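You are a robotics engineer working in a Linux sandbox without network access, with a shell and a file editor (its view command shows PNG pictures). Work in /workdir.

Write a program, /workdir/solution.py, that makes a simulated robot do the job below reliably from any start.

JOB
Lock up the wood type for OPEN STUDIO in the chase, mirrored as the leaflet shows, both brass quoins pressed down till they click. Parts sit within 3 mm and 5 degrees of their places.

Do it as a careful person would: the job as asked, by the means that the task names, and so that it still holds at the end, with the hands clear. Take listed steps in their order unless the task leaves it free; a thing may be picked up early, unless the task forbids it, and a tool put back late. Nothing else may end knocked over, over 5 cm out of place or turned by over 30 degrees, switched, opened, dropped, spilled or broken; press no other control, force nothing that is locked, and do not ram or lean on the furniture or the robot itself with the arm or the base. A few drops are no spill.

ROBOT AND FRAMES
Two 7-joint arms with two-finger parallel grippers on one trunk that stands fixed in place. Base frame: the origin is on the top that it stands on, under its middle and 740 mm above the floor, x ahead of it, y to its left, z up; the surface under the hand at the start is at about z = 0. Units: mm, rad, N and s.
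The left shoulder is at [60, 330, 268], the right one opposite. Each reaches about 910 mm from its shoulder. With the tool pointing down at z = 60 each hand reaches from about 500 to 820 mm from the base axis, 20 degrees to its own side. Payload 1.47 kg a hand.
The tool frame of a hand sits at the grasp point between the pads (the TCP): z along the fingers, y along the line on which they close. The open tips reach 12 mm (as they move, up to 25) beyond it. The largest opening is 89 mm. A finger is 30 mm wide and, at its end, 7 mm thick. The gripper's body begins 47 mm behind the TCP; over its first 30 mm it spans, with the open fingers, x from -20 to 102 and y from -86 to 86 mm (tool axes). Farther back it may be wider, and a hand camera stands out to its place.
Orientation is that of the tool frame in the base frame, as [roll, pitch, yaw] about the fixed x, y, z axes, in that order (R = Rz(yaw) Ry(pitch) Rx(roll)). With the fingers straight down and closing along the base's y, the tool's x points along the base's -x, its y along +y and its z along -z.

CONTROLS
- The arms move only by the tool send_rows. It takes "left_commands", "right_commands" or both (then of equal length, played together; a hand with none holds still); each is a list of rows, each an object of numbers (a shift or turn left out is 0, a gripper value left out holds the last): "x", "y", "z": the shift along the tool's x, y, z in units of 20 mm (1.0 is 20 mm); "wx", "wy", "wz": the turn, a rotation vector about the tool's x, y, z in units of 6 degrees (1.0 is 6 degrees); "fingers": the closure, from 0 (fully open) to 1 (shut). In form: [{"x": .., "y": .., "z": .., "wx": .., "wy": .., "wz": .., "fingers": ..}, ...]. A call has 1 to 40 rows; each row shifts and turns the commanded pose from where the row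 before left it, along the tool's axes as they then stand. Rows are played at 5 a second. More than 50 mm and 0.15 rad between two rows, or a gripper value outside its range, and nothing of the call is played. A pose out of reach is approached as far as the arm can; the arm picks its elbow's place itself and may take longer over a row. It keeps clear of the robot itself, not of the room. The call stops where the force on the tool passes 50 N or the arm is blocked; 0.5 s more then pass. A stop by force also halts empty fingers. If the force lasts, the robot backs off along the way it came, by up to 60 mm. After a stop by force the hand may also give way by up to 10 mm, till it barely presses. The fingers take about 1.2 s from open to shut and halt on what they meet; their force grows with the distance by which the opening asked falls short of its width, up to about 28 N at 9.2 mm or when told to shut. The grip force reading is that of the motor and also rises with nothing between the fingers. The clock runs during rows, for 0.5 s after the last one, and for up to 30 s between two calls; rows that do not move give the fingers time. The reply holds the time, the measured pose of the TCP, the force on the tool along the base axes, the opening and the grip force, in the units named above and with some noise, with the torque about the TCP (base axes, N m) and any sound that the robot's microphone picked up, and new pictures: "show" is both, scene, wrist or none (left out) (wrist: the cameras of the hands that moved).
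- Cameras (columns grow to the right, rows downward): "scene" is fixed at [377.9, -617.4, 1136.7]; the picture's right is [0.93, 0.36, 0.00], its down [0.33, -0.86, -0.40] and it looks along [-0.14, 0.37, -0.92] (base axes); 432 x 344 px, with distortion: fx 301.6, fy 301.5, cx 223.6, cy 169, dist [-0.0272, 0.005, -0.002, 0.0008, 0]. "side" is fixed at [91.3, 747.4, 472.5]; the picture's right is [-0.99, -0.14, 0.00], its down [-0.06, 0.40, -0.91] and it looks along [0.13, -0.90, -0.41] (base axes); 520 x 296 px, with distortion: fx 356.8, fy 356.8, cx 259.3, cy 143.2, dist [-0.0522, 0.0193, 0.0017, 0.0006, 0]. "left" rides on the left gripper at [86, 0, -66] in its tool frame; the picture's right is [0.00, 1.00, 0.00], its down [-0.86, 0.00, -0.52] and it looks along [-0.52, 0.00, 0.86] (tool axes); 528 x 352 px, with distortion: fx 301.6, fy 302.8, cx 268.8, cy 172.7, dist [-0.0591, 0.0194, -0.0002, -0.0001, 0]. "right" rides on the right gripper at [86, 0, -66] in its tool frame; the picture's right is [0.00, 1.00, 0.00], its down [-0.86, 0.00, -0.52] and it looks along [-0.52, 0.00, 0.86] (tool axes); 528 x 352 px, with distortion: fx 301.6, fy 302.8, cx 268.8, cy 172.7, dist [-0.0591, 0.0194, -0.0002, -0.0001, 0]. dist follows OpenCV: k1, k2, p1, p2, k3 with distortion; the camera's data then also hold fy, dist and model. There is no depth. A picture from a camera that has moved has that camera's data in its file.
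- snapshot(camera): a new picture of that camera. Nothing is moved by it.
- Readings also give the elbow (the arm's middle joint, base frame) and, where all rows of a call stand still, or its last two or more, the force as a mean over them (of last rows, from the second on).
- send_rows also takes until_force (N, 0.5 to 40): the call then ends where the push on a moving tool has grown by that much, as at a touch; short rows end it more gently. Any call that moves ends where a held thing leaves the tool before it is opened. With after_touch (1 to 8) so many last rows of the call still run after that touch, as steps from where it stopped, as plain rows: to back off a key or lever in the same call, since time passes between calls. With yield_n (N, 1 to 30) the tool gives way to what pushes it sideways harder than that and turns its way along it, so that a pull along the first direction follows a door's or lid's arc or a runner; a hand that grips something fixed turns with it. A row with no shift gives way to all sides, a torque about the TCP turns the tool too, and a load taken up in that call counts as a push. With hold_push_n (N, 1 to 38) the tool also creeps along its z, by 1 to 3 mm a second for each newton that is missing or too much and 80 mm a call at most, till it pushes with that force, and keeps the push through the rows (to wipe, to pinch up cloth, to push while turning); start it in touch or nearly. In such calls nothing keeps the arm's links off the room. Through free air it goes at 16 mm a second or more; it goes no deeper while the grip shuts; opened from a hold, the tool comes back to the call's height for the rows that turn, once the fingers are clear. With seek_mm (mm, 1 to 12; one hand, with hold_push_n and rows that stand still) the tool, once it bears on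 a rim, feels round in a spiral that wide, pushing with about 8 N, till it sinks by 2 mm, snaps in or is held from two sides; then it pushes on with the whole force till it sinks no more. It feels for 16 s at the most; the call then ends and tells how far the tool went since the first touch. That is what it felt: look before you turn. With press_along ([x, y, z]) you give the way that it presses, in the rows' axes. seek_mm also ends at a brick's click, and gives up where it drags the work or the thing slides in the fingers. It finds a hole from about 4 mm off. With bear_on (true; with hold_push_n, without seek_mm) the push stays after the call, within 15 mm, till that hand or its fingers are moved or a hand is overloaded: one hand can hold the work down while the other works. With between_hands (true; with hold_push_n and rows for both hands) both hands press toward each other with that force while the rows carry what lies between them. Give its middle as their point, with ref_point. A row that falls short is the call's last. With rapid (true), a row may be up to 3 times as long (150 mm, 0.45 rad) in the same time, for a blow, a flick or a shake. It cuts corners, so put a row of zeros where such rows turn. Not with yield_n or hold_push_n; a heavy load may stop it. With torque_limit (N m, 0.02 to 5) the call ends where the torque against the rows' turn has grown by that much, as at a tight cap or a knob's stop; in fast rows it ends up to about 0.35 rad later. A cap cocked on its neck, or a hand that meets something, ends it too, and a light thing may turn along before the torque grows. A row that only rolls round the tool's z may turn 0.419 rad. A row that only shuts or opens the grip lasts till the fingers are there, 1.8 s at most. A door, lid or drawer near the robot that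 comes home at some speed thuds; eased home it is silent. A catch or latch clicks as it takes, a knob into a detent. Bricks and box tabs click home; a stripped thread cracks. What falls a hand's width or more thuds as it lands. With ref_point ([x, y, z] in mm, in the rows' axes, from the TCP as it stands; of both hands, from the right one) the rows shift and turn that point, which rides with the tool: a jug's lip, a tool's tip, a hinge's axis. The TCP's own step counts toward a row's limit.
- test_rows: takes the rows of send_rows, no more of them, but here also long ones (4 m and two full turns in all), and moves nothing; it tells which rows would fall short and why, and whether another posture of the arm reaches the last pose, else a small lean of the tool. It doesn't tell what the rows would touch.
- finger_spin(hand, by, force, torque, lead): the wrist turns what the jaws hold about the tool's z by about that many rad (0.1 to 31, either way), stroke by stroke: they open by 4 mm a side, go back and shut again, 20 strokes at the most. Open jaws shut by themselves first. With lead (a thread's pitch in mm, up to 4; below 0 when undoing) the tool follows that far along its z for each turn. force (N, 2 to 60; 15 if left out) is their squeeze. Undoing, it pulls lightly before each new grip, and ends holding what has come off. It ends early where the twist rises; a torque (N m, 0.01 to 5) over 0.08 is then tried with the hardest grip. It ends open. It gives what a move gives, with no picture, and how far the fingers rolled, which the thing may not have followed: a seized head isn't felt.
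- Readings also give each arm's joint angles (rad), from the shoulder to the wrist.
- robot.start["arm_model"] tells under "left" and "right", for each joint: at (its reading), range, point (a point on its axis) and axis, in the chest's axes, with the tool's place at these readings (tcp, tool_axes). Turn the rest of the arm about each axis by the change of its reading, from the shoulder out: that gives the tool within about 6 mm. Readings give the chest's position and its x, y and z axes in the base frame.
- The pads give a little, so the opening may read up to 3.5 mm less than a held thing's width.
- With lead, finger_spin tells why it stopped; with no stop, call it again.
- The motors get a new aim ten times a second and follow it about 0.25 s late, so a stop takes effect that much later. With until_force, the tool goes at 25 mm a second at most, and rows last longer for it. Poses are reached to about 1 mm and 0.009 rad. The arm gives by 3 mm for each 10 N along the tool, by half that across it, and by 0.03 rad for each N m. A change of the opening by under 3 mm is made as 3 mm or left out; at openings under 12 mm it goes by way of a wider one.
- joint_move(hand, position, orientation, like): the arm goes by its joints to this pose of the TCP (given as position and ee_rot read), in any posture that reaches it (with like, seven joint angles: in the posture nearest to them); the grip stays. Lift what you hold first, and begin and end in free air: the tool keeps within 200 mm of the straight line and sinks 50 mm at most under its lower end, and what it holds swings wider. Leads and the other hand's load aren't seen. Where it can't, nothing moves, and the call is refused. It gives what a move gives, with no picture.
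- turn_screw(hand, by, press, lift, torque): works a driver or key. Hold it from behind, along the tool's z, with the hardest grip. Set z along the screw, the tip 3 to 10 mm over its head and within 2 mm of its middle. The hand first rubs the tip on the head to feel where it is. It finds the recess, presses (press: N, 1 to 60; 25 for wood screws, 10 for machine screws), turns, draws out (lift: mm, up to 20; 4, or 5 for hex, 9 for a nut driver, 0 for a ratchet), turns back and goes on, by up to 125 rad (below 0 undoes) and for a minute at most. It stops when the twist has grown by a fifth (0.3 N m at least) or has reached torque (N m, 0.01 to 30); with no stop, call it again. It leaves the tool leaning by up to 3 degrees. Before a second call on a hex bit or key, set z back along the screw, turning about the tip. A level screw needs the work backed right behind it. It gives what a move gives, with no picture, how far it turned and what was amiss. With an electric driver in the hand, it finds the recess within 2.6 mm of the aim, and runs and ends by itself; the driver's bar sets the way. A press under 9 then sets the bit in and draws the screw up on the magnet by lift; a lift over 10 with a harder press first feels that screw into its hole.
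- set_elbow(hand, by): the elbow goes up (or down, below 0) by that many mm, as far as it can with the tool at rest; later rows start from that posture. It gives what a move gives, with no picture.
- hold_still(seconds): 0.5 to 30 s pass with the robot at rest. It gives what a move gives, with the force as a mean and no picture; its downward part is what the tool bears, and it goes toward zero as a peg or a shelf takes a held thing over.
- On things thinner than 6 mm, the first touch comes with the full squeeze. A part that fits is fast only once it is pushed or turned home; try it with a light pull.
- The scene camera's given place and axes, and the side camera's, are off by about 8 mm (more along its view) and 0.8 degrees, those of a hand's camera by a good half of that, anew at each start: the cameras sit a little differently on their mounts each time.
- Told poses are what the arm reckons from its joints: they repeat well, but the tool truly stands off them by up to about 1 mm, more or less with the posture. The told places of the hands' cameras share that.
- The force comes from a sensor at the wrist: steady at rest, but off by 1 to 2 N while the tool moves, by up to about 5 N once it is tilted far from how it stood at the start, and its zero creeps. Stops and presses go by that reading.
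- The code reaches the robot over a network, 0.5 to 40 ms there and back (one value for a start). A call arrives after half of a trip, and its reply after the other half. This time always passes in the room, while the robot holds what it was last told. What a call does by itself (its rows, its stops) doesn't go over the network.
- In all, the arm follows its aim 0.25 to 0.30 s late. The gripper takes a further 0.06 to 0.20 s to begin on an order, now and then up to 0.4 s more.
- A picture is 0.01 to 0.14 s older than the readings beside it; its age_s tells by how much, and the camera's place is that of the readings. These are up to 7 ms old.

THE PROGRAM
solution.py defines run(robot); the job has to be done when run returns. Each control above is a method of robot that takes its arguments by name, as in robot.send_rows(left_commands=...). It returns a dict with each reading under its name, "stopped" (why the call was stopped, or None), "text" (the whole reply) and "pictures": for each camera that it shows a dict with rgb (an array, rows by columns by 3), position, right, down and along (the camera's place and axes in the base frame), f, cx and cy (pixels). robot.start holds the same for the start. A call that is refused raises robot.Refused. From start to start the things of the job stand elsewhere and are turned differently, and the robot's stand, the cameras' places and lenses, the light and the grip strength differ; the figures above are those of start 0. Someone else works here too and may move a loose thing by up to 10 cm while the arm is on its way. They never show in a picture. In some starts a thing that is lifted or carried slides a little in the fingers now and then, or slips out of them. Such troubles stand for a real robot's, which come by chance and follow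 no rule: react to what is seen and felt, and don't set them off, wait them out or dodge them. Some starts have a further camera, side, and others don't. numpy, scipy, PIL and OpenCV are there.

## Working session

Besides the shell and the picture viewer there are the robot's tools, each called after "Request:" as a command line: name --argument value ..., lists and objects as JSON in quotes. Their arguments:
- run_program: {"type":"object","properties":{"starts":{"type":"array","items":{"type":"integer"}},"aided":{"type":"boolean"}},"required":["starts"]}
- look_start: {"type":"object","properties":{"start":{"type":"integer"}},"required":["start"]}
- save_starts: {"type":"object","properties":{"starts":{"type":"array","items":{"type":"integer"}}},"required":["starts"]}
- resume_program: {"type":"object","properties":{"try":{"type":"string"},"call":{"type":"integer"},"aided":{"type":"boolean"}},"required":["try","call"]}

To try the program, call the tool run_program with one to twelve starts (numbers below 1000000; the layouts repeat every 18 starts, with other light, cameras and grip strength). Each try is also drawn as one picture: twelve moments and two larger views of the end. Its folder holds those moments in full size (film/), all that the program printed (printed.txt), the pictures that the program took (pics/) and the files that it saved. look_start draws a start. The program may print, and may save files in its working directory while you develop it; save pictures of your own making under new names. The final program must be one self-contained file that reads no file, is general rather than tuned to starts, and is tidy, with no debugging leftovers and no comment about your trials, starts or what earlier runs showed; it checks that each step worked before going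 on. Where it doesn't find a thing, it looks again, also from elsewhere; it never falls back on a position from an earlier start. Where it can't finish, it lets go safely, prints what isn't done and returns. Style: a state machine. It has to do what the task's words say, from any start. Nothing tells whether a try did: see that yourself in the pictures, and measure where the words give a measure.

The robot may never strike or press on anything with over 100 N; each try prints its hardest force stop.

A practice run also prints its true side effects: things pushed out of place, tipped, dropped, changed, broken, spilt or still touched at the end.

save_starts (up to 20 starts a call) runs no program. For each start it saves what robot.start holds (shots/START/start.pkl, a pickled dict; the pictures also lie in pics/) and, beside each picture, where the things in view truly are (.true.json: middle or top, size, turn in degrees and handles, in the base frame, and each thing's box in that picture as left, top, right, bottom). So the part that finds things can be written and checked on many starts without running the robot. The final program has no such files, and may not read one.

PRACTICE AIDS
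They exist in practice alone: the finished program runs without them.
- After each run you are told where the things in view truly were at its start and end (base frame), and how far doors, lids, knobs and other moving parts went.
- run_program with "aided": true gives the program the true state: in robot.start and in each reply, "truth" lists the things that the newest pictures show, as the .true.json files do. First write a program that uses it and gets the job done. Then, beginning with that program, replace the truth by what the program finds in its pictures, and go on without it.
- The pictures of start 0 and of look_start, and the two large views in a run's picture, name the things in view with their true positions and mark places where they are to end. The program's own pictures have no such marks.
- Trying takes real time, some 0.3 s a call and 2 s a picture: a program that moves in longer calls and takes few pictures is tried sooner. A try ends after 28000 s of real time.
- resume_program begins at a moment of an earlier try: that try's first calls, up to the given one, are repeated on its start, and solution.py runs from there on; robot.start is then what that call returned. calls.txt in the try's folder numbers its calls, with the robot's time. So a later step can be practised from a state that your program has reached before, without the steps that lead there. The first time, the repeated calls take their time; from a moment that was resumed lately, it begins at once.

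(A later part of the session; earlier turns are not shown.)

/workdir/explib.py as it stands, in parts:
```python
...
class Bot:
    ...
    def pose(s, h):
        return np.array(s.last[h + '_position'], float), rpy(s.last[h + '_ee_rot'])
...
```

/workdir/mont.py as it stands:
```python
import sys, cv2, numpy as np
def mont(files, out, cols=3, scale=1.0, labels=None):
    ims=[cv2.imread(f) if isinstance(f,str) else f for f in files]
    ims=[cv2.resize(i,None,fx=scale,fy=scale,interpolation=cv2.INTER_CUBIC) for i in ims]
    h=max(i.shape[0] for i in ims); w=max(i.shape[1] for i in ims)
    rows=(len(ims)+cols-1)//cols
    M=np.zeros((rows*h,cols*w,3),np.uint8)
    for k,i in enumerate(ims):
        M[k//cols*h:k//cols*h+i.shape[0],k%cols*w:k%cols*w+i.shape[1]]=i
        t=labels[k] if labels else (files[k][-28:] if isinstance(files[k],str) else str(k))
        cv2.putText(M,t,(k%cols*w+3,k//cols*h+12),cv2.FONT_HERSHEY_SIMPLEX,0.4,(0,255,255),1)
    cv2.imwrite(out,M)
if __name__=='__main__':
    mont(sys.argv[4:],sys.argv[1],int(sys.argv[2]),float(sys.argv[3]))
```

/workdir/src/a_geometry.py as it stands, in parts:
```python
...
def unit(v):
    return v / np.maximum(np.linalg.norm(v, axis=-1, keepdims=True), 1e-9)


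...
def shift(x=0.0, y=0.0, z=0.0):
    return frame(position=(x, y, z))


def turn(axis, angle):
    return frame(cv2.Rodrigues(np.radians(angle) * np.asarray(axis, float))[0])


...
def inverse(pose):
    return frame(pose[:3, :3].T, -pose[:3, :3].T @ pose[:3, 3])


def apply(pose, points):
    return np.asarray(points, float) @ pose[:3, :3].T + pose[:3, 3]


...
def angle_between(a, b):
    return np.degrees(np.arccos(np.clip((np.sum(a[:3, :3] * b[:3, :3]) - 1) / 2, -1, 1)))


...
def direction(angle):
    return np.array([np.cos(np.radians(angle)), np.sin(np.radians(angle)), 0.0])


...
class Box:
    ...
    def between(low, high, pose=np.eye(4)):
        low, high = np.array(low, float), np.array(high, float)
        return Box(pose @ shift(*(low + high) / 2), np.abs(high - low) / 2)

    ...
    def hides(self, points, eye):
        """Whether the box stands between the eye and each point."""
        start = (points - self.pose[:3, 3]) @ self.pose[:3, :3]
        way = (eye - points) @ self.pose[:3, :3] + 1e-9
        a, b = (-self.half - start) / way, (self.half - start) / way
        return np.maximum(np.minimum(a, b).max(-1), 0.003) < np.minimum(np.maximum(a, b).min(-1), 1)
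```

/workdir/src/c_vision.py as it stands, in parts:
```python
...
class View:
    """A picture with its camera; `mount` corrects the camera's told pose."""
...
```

View /workdir/v/a.png

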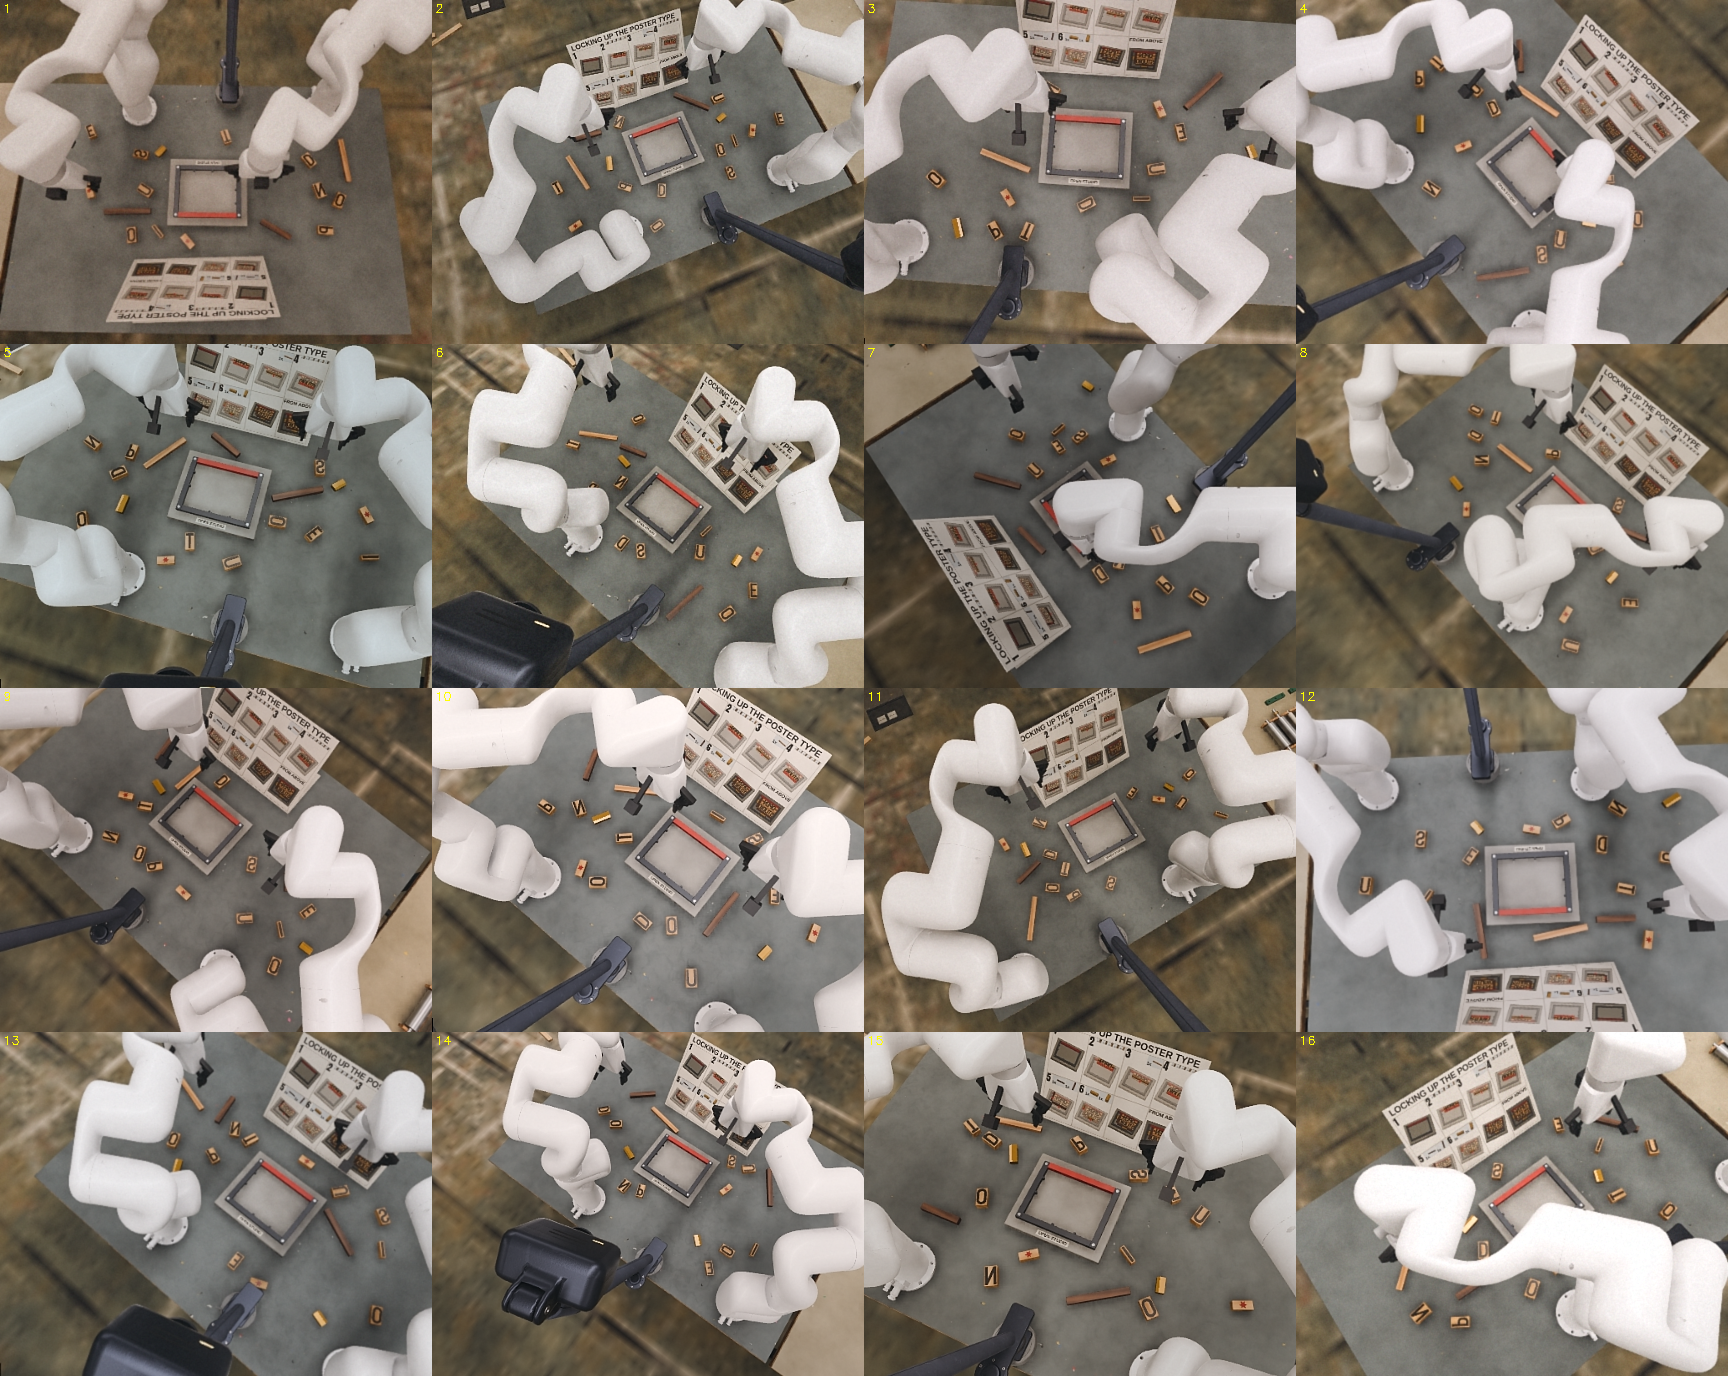

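View /workdir/v/b.png

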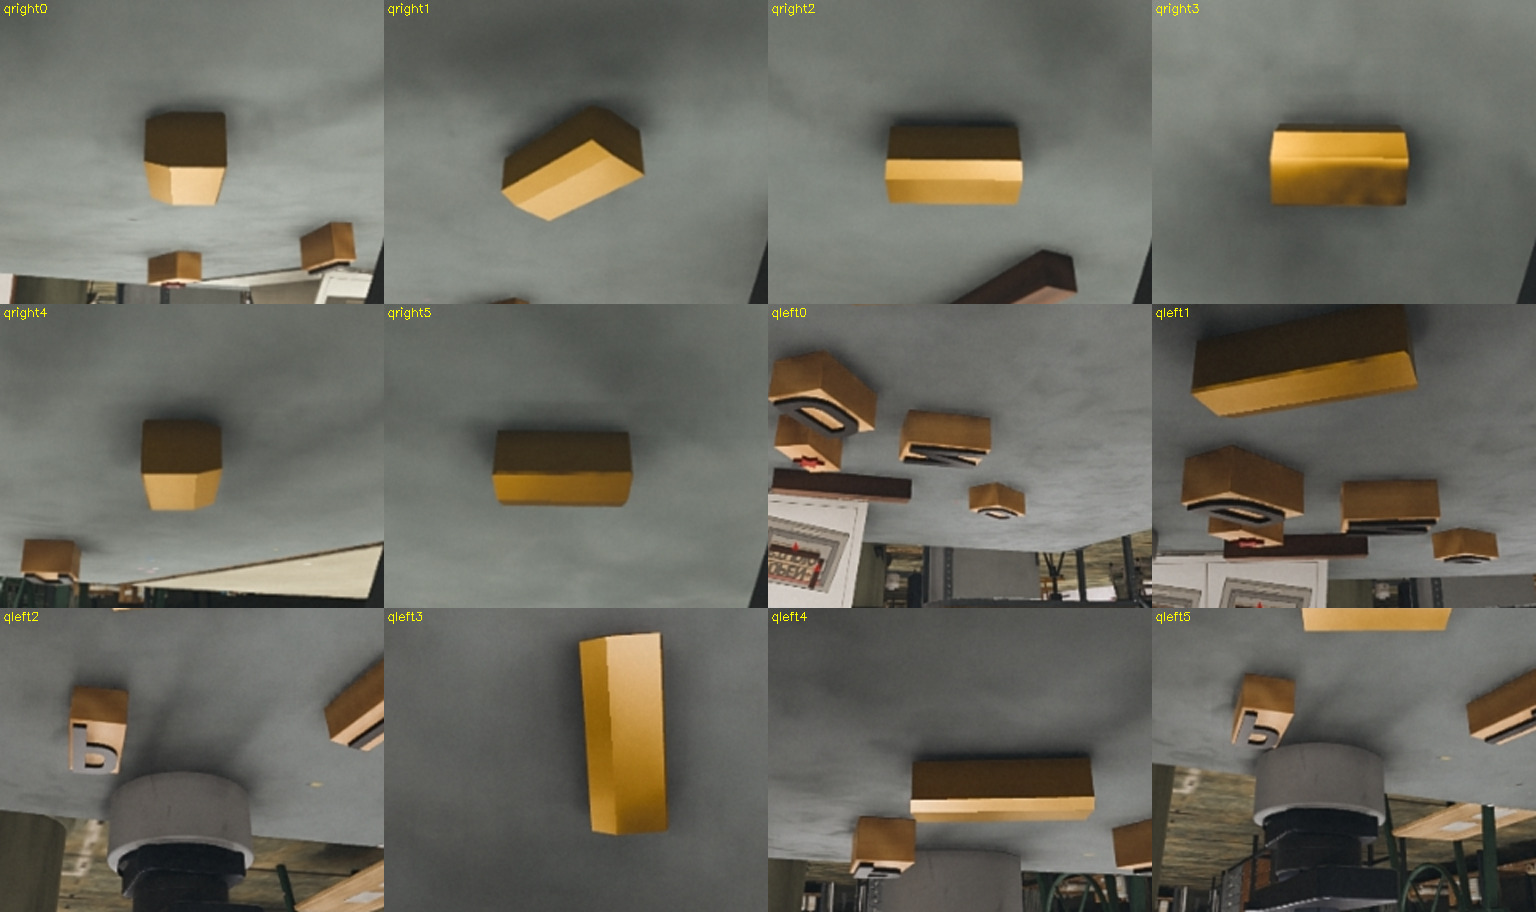

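```bash
cd /workdir && cat > src/b_models.py <<'E'
# ------------------------------------------------------------------------------------ what things look like

WARM, COLD, RED, DARK, LIGHT = range(5)
# For each kind of edge: the mix of log colours that is greater inside it than outside.
POLARITY = np.array([[1, 0, -1], [-1, 0, 1], [1, -1, 0], [0, -1, 0], [0, 1, 0]], float)


@dataclass
class Edges:
    """Points along edges, with the normals of the two faces that meet there."""
    point: np.ndarray
    tangent: np.ndarray
    first: np.ndarray
    second: np.ndarray
    style: np.ndarray
    crease: np.ndarray

    @staticmethod
    def join(pieces):
        return Edges(*(np.concatenate(column) for column in zip(*(vars(e).values() for e in pieces))))

    @staticmethod
    def line(a, b, first, second, style, spacing, crease=False):
        a, b = np.array(a, float), np.array(b, float)
        count = max(1, int(round(np.linalg.norm(b - a) / spacing)))
        point = a + (b - a) * ((np.arange(count) + 0.5) / count)[:, None]
        return Edges(point, *(np.tile(v, (count, 1)) for v in (unit(b - a), first, second)),
                     np.full(count, style), np.full(count, crease))

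    @staticmethod
    def prism(ring, low, high, style, spacing, crease=False):
        """The edges of an upright prism; its matter lies to the left of the ring's way round."""
        ring = np.c_[ring, np.zeros(len(ring))]
        ahead = np.roll(ring, -1, 0)
        sides = np.cross(unit(ahead - ring), Z)
        pieces = []
        for a, b, side, before in zip(ring, ahead, sides, np.roll(sides, 1, 0)):
            pieces.append(Edges.line(a + high * Z, b + high * Z, Z, side, style, spacing, crease))
            pieces.append(Edges.line(a + low * Z, b + low * Z, side, -Z, style, spacing, crease))
            if crease:
                pieces.append(Edges.line(a + low * Z, a + high * Z, before, side, style, spacing, crease))
        return Edges.join(pieces)

    def placed(self, pose):
        rotation = pose[:3, :3].T
        return Edges(apply(pose, self.point), self.tangent @ rotation, self.first @ rotation,
                     self.second @ rotation, self.style, self.crease)

    def only(self, keep):
        return Edges(*(column[keep] for column in vars(self).values()))


def rectangle(x0, y0, x1, y1):
    return np.array([(x0, y0), (x1, y0), (x1, y1), (x0, y1)], float)


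def rounded(*corners):
    """A ring through corners given as (x, y) or (x, y, radius)."""
    points, ring = np.array([corner[:2] for corner in corners], float), []
    for corner, before, at, after in zip(corners, np.roll(points, 1, 0), points, np.roll(points, -1, 0)):
        radius = corner[2] if len(corner) > 2 else 0
        for t in np.linspace(0, np.pi / 2, 2 + int(radius / 2)) if radius else [0]:
            point = at + radius * (unit(before - at) * (1 - np.sin(t)) + unit(after - at) * (1 - np.cos(t)))
            if not ring or min(np.linalg.norm(point - ring[k]) for k in (0, -1)) > 0.8:
                ring.append(point)
    return np.array(ring)


def with_half_turn(*corners):
    """The ring made of these corners and their half turn about the middle."""
    return rounded(*corners, *((-c[0], -c[1], *c[2:]) for c in corners))


# The raised, mirrored faces of the type, with y toward the top of the letter.
GLYPHS = {
    'star': [np.array([(4.6 if k % 2 else 9.8) * direction(90 + 30 * k)[:2] for k in range(12)])],
    'O': [with_half_turn((13.1, -22.4, 13), (13.1, 22.4, 13)), with_half_turn((6.3, 16, 6.2), (6.3, -16, 6.2))],
    'P': [rounded((4.8, -22.4), (11.7, -22.4), (11.7, 22.4), (-11.7, 22.4, 13), (-11.7, -6.2, 13), (4.8, -6.2)),
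          rounded((4.8, 0.2), (-4.9, 0.2, 6), (-4.9, 16, 6), (4.8, 16))],
    'E': [rounded((-10.5, -22.4), (10.5, -22.4), (10.5, 22.4), (-10.5, 22.4), (-10.5, 16), (3.8, 16), (3.8, 3.1),
                  (-7.2, 3.1), (-7.2, -3.1), (3.8, -3.1), (3.8, -16), (-10.5, -16))],
    'N': [with_half_turn((-14.1, -22.4), (-6.5, -22.4), (7.3, 7.3), (7.3, -22.4), (14.1, -22.4))],
    'S': [with_half_turn((-11.9, -22.4, 11.8), (11.9, -22.4, 11.8), (11.9, -8), (5.5, -8), (5.5, -16, 5.4),
                         (-5.5, -16, 5.4), (-5.5, -3.9, 5.5), (11.9, -2.3, 11.5))],
    'T': [rounded((-3.4, -22.4), (3.4, -22.4), (3.4, 16), (11.2, 16), (11.2, 22.4), (-11.2, 22.4), (-11.2, 16),
                  (-3.4, 16))],
    'U': [rounded((-13.6, -22.4, 13.5), (13.6, -22.4, 13.5), (13.6, 22.4), (6.8, 22.4), (6.8, -16, 6.7),
                  (-6.8, -16, 6.7), (-6.8, 22.4), (-13.6, 22.4))],
    'D': [rounded((-12.6, -22.4, 13), (12.6, -22.4), (12.6, 22.4), (-12.6, 22.4, 13)),
          rounded((5.8, -16), (-5.8, -16, 7), (-5.8, 16, 7), (5.8, 16))],
    'I': [rectangle(-3.4, -22.4, 3.4, 22.4)],
}
RELIEF = 3.0


class Kind:
    """A sort of part. Its frame lies in its middle: x across it, y along it, z up as it stands in the chase."""

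    def __init__(self, name, stuff, size, reversible=True, taper=None):
        self.name, self.stuff, self.size = name, stuff, np.array(size, float)
        self.glyph = GLYPHS.get(name, [])
        x, y, z = self.size / 2
        self.box = Box(np.eye(4), self.size / 2)
        top = z - RELIEF if self.glyph else z
        self.body = Box.between((-x, -y, -z), (x, y, top))
        section = rectangle(-x, -z, x, top)
        if taper:
            inset, rise = taper
            section = np.array([(inset - x, -z), (x - inset, -z), (x, rise - z), (x, z), (-x, z), (-x, rise - z)])
        self.corners = np.array([(a, end, b) for a, b in section for end in (-y, y)])
        style = RED if stuff == 'dark' else WARM
        self.edges = Edges.join([Edges.prism(section, -y, y, style, 2.5 + y / 40, True).placed(turn(X, 90))] +
                                [Edges.prism(ring, top, z, RED if name == 'star' else COLD, 2.5)
                                 for ring in self.glyph])
        self.face = np.zeros((4 * int(size[1]), 4 * int(size[0])), np.uint8)
        cv2.fillPoly(self.face, [np.int32((ring + (x, y)) * 4) for ring in self.glyph], 1)
        rolls = [0] if self.glyph or taper else [0, 180] if x != z else [0, 90, 180, 270]
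        self.alike = [turn(Z, yaw) @ turn(Y, roll) for yaw in ([0, 180] if reversible else [0]) for roll in rolls]
        self.rests = []
        for rest in [turn(Y, roll) for roll in (0, 90, -90, 180)] + [turn(X, a) for a in (90, -90) if y < 30]:
            if not any((rest @ same)[2] @ known[2] > 1.5 for known in self.rests for same in self.alike):
                self.rests.append(rest)

    def extent(self, pose):
        """The part's size along the axes in which the pose is given."""
        return np.abs(pose[:3, :3]) @ self.size

    def nearest_alike(self, pose, other):
        """Of the poses that look like this one, the nearest to the other."""
        return min((pose @ same for same in self.alike), key=lambda option: angle_between(option, other))

    def upright(self, pose):
        return max((pose @ same)[2, 2] for same in self.alike) > 0.8

    def unhidden(self, pose, eye):
        """Which edge points the part itself leaves in sight."""
        points, eye = self.edges.point, apply(inverse(pose), eye)
        if not self.glyph:
            return np.ones(len(points), bool)
        seen = ~Box(self.body.pose, self.body.half - 0.2).hides(points, eye)
        top = self.size[2] / 2
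        if eye[2] > top + 10:
            crossing = points + (eye - points) * ((top - points[:, 2]) / (eye[2] - points[:, 2]))[:, None]
            column, row = np.int32(4 * (crossing + self.size / 2)[:, :2]).T
            within = (column >= 0) & (column < self.face.shape[1]) & (row >= 0) & (row < self.face.shape[0])
            within &= (points[:, 2] < top - 1) & (self.edges.style == WARM)
            seen[within] &= self.face[row[within], column[within]] == 0
        return seen


BLOCK_LENGTH, BLOCK_HEIGHT = 50.0, 23.0
BLOCKS = {name: Kind(name, 'wood', (width, BLOCK_LENGTH, BLOCK_HEIGHT), reversible=name not in 'PETUD')
          for name, width in dict(star=22, O=30, P=27, E=25, N=32, S=28, T=26, U=31, D=29, I=13).items()}
REGLET = Kind('reglet', 'wood', (12, 158, 18))
LONG_BAR = Kind('long bar', 'dark', (18, 158, 18))
SHORT_BAR = Kind('short bar', 'dark', (18, 112, 18))
LONG_QUOIN = Kind('long quoin', 'brass', (16, 56, 22), taper=(2, 7))
SHORT_QUOIN = Kind('short quoin', 'brass', (16, 40, 22), taper=(2, 7))
KINDS = [*BLOCKS.values(), REGLET, LONG_BAR, SHORT_BAR, LONG_QUOIN, SHORT_QUOIN]

# The chase's frame: x to the right and y toward the red head bar, as the leaflet draws it,
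# with the origin on the stone, in the inner corner where the type is packed.
WIDTH, DEPTH, WALL, WALL_HEIGHT = 192.5, 147.0, 16.0, 14.0
STONE_HEIGHT, RIM = 20.0, (22.0, 26.0)
LUG = 5.0
LUGS = [Box.between((x - 2.5, -DEPTH, 0), (x + 2.5, LUG - DEPTH, WALL_HEIGHT)) for x in (-48, -110)]
LUGS += [Box.between((-WIDTH, y - 2.5, 0), (LUG - WIDTH, y + 2.5, WALL_HEIGHT)) for y in (-33, -79)]
WALLS = [Box.between((-WIDTH - WALL, 0, 0), (WALL, WALL, WALL_HEIGHT)),
         Box.between((-WIDTH - WALL, -DEPTH - WALL, 0), (WALL, -DEPTH, WALL_HEIGHT)),
         Box.between((0, -DEPTH, 0), (WALL, 0, WALL_HEIGHT)),
         Box.between((-WIDTH - WALL, -DEPTH, 0), (-WIDTH, 0, WALL_HEIGHT))]
STONE = Box.between((-WIDTH - WALL - RIM[0], -DEPTH - WALL - RIM[1], -STONE_HEIGHT), (WALL + RIM[0], WALL + RIM[1], 0))
CHASE_MIDDLE = np.array([-WIDTH / 2, -DEPTH / 2, 0])


def chase_edges():
    pieces = [Edges.prism(rectangle(-WIDTH - WALL, -DEPTH - WALL, WALL, WALL), 0, WALL_HEIGHT, DARK, 6),
              Edges.prism(rectangle(-WIDTH, -DEPTH, 0, 0)[::-1], 0, WALL_HEIGHT, DARK, 6)]
    for x in (-WIDTH, 0):
        outward = np.sign(x + 1) * 1e-3 * X - Z
        pieces.append(Edges.line((x, 2, WALL_HEIGHT), (x, WALL - 2, WALL_HEIGHT), Z, outward, RED, 3))
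    circle = np.array([4.2 * direction(a)[:2] for a in range(0, 360, 45)])
    for centre in rectangle(-WIDTH - WALL / 2, -DEPTH - WALL / 2, WALL / 2, WALL / 2):
        pieces.append(Edges.prism(circle + centre, WALL_HEIGHT, WALL_HEIGHT + 0.4, LIGHT, 6))
    edges = Edges.join(pieces)
    return edges.only(np.min([lug.gap(edges.point) for lug in LUGS], 0) > 4)


CHASE_EDGES = chase_edges()

# The leaflet's frame: on the table at the middle of its foot, x pointing away from its reader.
SHEET_WIDTH, SHEET_LENGTH = 420.0, 297.0
SHEET_PLANE = shift(z=5) @ turn(Y, -59.7)
SHEET = Box.between((0, -SHEET_WIDTH / 2, -6), (SHEET_LENGTH, SHEET_WIDTH / 2, 0), SHEET_PLANE)
SHEET_EDGES = Edges.prism(rectangle(0, -SHEET_WIDTH / 2, SHEET_LENGTH, SHEET_WIDTH / 2), -0.5, 0, LIGHT, 10)
SHEET_EDGES = SHEET_EDGES.placed(SHEET_PLANE)

E
cat > t5.py <<'E'
for f in ('a_geometry','b_models','c_vision'): exec(open(f'src/{f}.py').read())
import pickle,json,glob
from mont import *
for k in KINDS: print(k.name,len(k.edges.point),len(k.rests),len(k.alike))
ims=[];ws=[]
for s in range(0,18):
    d=pickle.load(open(f'shots/{s}/start.pkl','rb'))
    for h in ('left','right'):
        v=View(d['pictures'][h]); ims.append(d['pictures'][h]['rgb'][:,:,::-1].copy())
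mont(ims[:20],'v/a.png',4,.85)
E
python3 t5.py
```

```text
star 188 6 2
O 280 6 2
P 254 6 1
E 264 6 1
N 324 6 2
S 260 6 2
T 228 6 1
U 288 6 1
D 288 6 1
I 188 6 2
reglet 168 4 4
long bar 172 4 8
short bar 156 4 8
long quoin 154 6 2
short quoin 124 6 2
```

View /workdir/v/a.png

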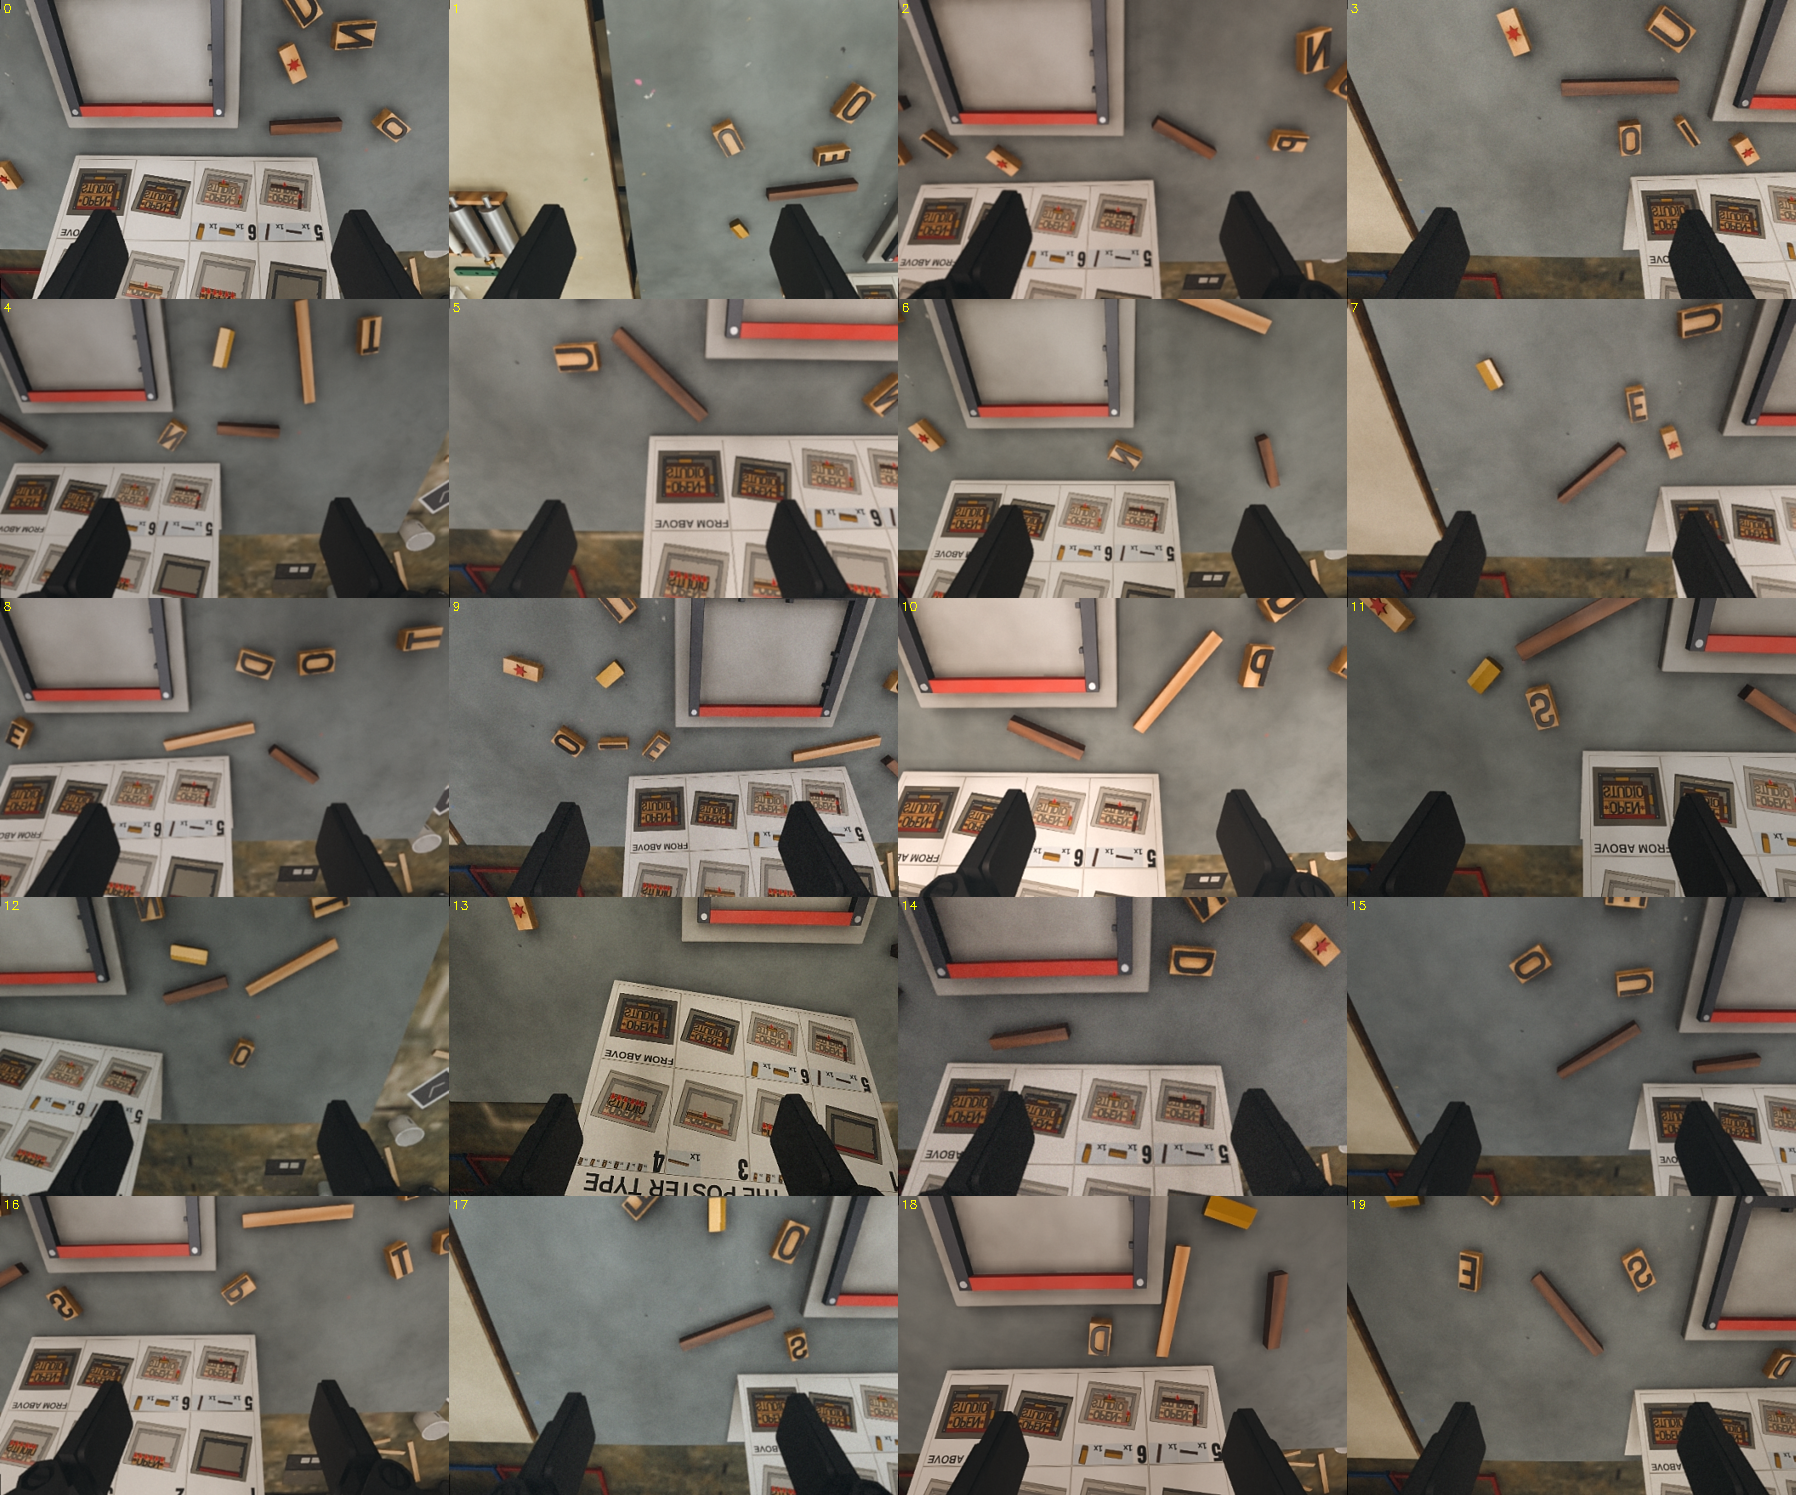

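```bash
cd /workdir && sed -i 's/(rest @ same)\[2\] @ known\[2\] > 1.5/(rest @ same)[2] @ known[2] > 0.5/' src/b_models.py && cat > t6.py <<'E'
for f in ('a_geometry','b_models','c_vision'): exec(open(f'src/{f}.py').read())
import pickle,json,glob
from mont import *
ims=[];stat={}
for s in range(0,18):
    d=pickle.load(open(f'shots/{s}/start.pkl','rb'))
    for h in ('left','right'):
        v=View(d['pictures'][h]); 
        L=np.log(v.rgb+8); C=np.stack([L[...,0]-L[...,1],L[...,1]-L[...,2]],-1)
        top=C[:170][(v.rgb[:170,:,1]>50)&(v.rgb[:170,:,1]<150)]
        m=np.median(top,0); C-=m
        w=C.sum(-1)
        im=np.stack([np.clip(w/.16,0,1)*80*(w<.16),np.clip(C[...,1]/.5,0,1)*255*(w>.16),np.clip(C[...,0]/.5,0,1)*255*(w>.16)],-1).astype(np.uint8)
        ims.append(im)
        for t in json.load(open(f'shots/{s}/pics/000_{h}.true.json'))['things']:
            x0,y0,x1,y1=t['box']
            sel=w[y0:y1,x0:x1]>.2
            if sel.sum()<100 or y1>230: continue
            n=t['name']; n='letter' if 'letter' in n else n
            stat.setdefault(n,[]).append(np.r_[np.median(C[y0:y1,x0:x1][sel],0),np.median(L[y0:y1,x0:x1,1][sel])-np.median(L[:170,:,1])])
mont(ims[:12],'v/a.png',4,.85)
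np.set_printoptions(precision=2,suppress=True,linewidth=170)
for n,a in stat.items():
    a=np.array(a); ang=np.degrees(np.arctan2(a[:,1],a[:,0]))
    print(n,len(a),'rg,gb,lum',np.percentile(a,[0,50,100],0).T.tolist().__repr__()[:0],np.percentile(a,[0,50,100],0).T.ravel(),'hue',np.percentile(ang,[0,10,50,90,100]))
E
python3 t6.py
```

```text
Traceback (most recent call last):
  File "/workdir/t6.py", line 16, in <module>
    x0,y0,x1,y1=t['box']
                ~^^^^^^^
KeyError: 'box'
```

View /workdir/v/a.png

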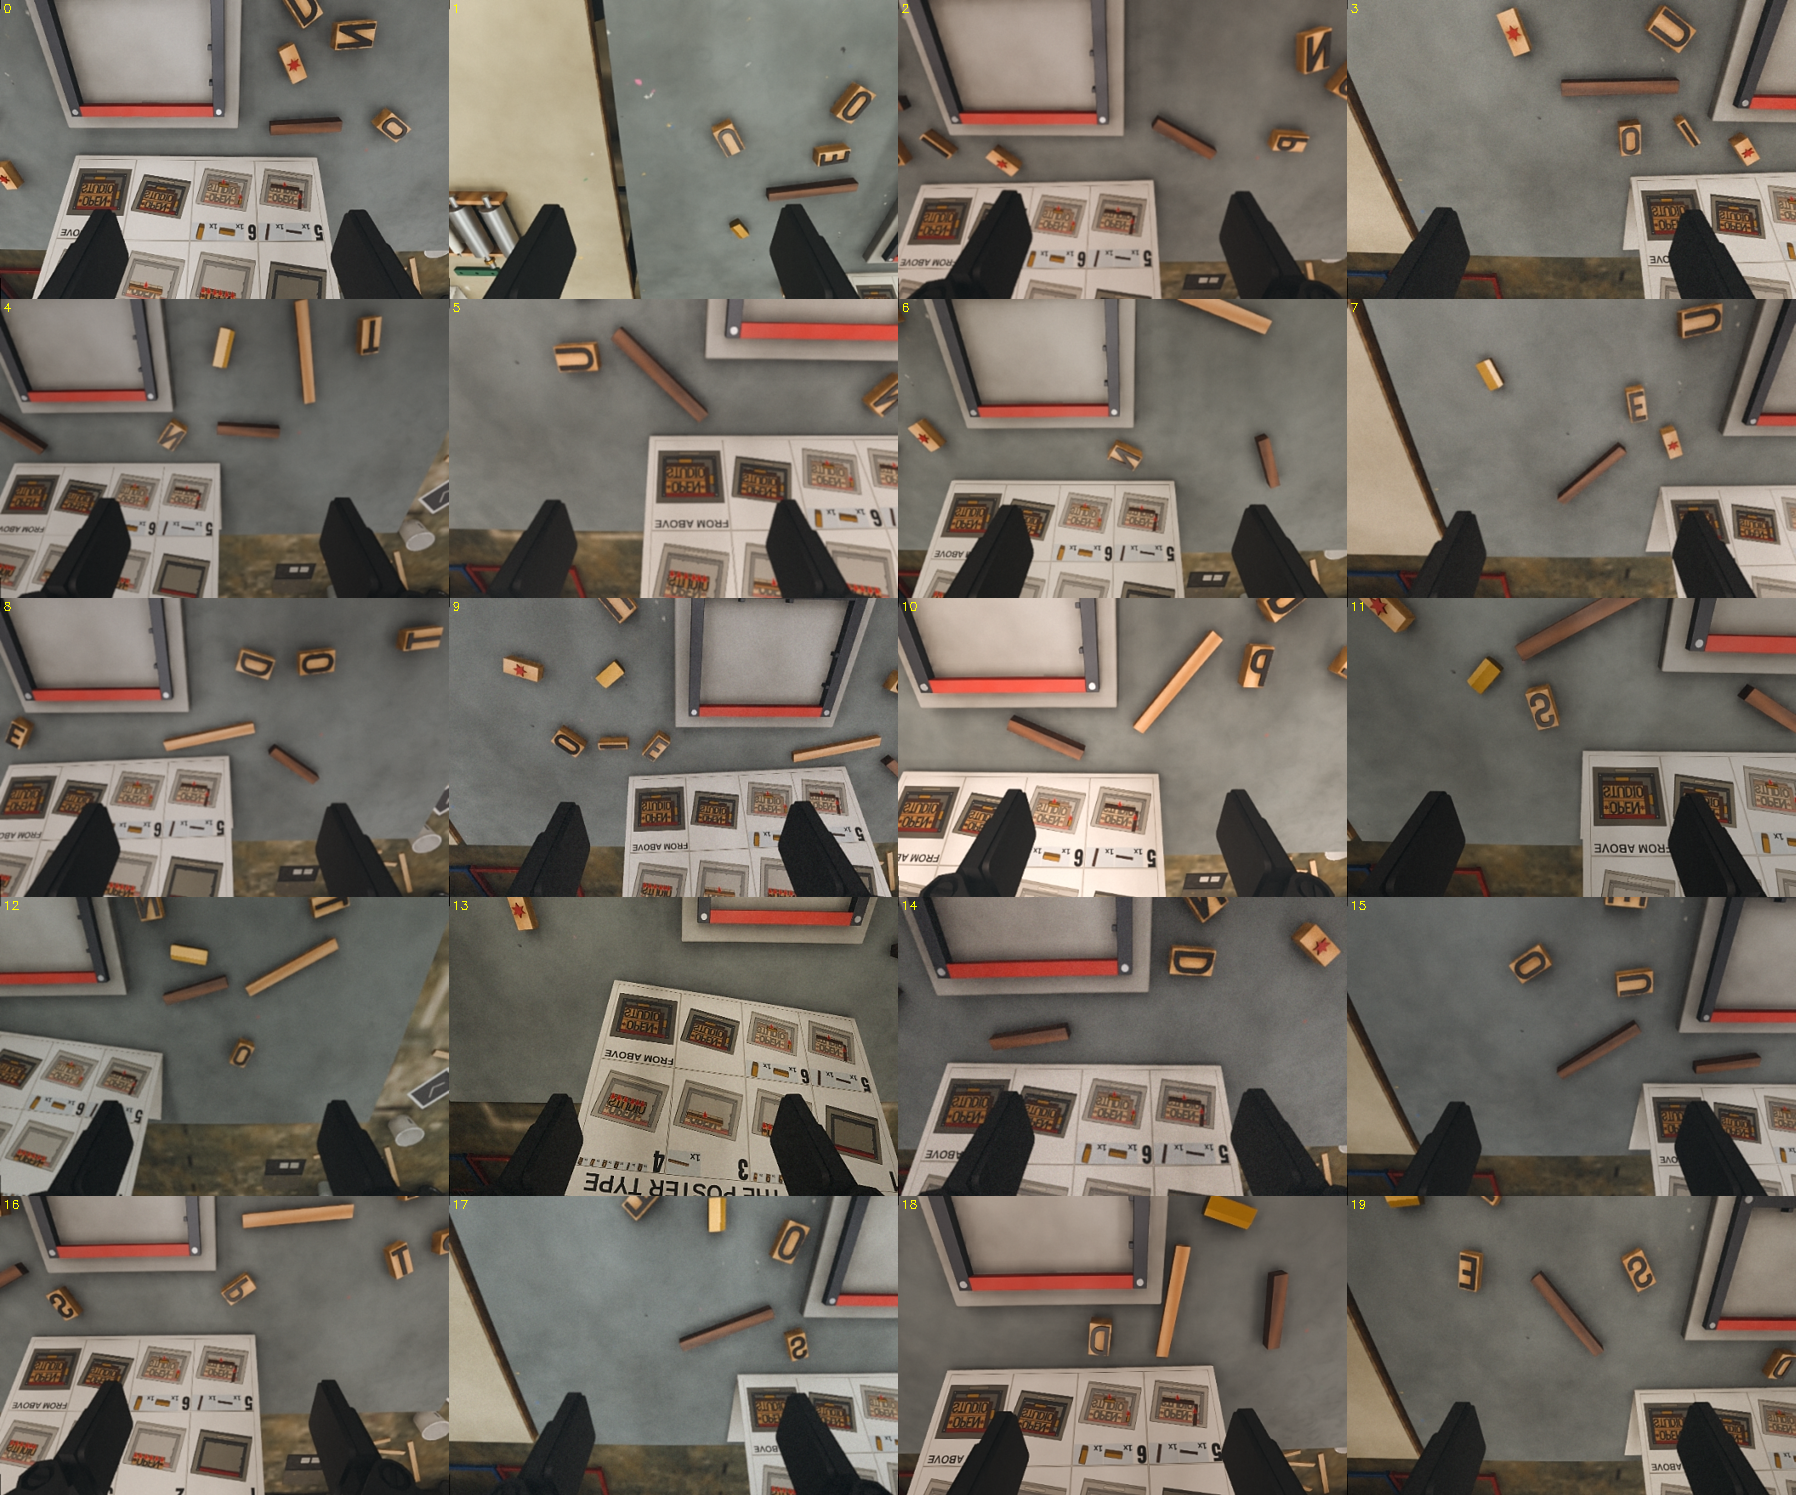

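```bash
cd /workdir && sed -i "s/            x0,y0,x1,y1=t\['box'\]/            if 'box' not in t: continue\n            x0,y0,x1,y1=t['box']/; s/mont(ims\[:12\],'v\/a.png',4,.85)/mont(ims[:12],'v\/a.png',4,.6)/" t6.py && python3 t6.py
```

```text
star block 15 rg,gb,lum  [ 0.22  0.26  0.33  0.2   0.26  0.39 -0.33  0.06  0.27] hue [41.12 43.52 46.38 48.11 49.77]
letter 84 rg,gb,lum  [ 0.18  0.24  0.33  0.16  0.25  0.45 -0.68 -0.22  0.07] hue [41.38 44.03 46.73 49.81 53.79]
short spacing bar 18 rg,gb,lum  [ 0.27  0.3   0.34  0.11  0.15  0.19 -0.57 -0.28 -0.14] hue [21.5  25.35 26.3  28.11 29.84]
long spacing bar 8 rg,gb,lum  [ 0.27  0.29  0.33  0.12  0.14  0.17 -0.43 -0.32 -0.22] hue [23.76 24.05 25.53 27.59 27.89]
short quoin 6 rg,gb,lum  [ 0.12  0.23  0.3   0.13  0.4   0.87 -0.65  0.16  0.33] hue [48.02 52.01 59.82 67.18 71.11]
thin reglet 16 rg,gb,lum  [ 0.23  0.25  0.29  0.2   0.25  0.34 -0.17  0.21  0.33] hue [41.09 42.04 44.26 46.82 49.18]
```

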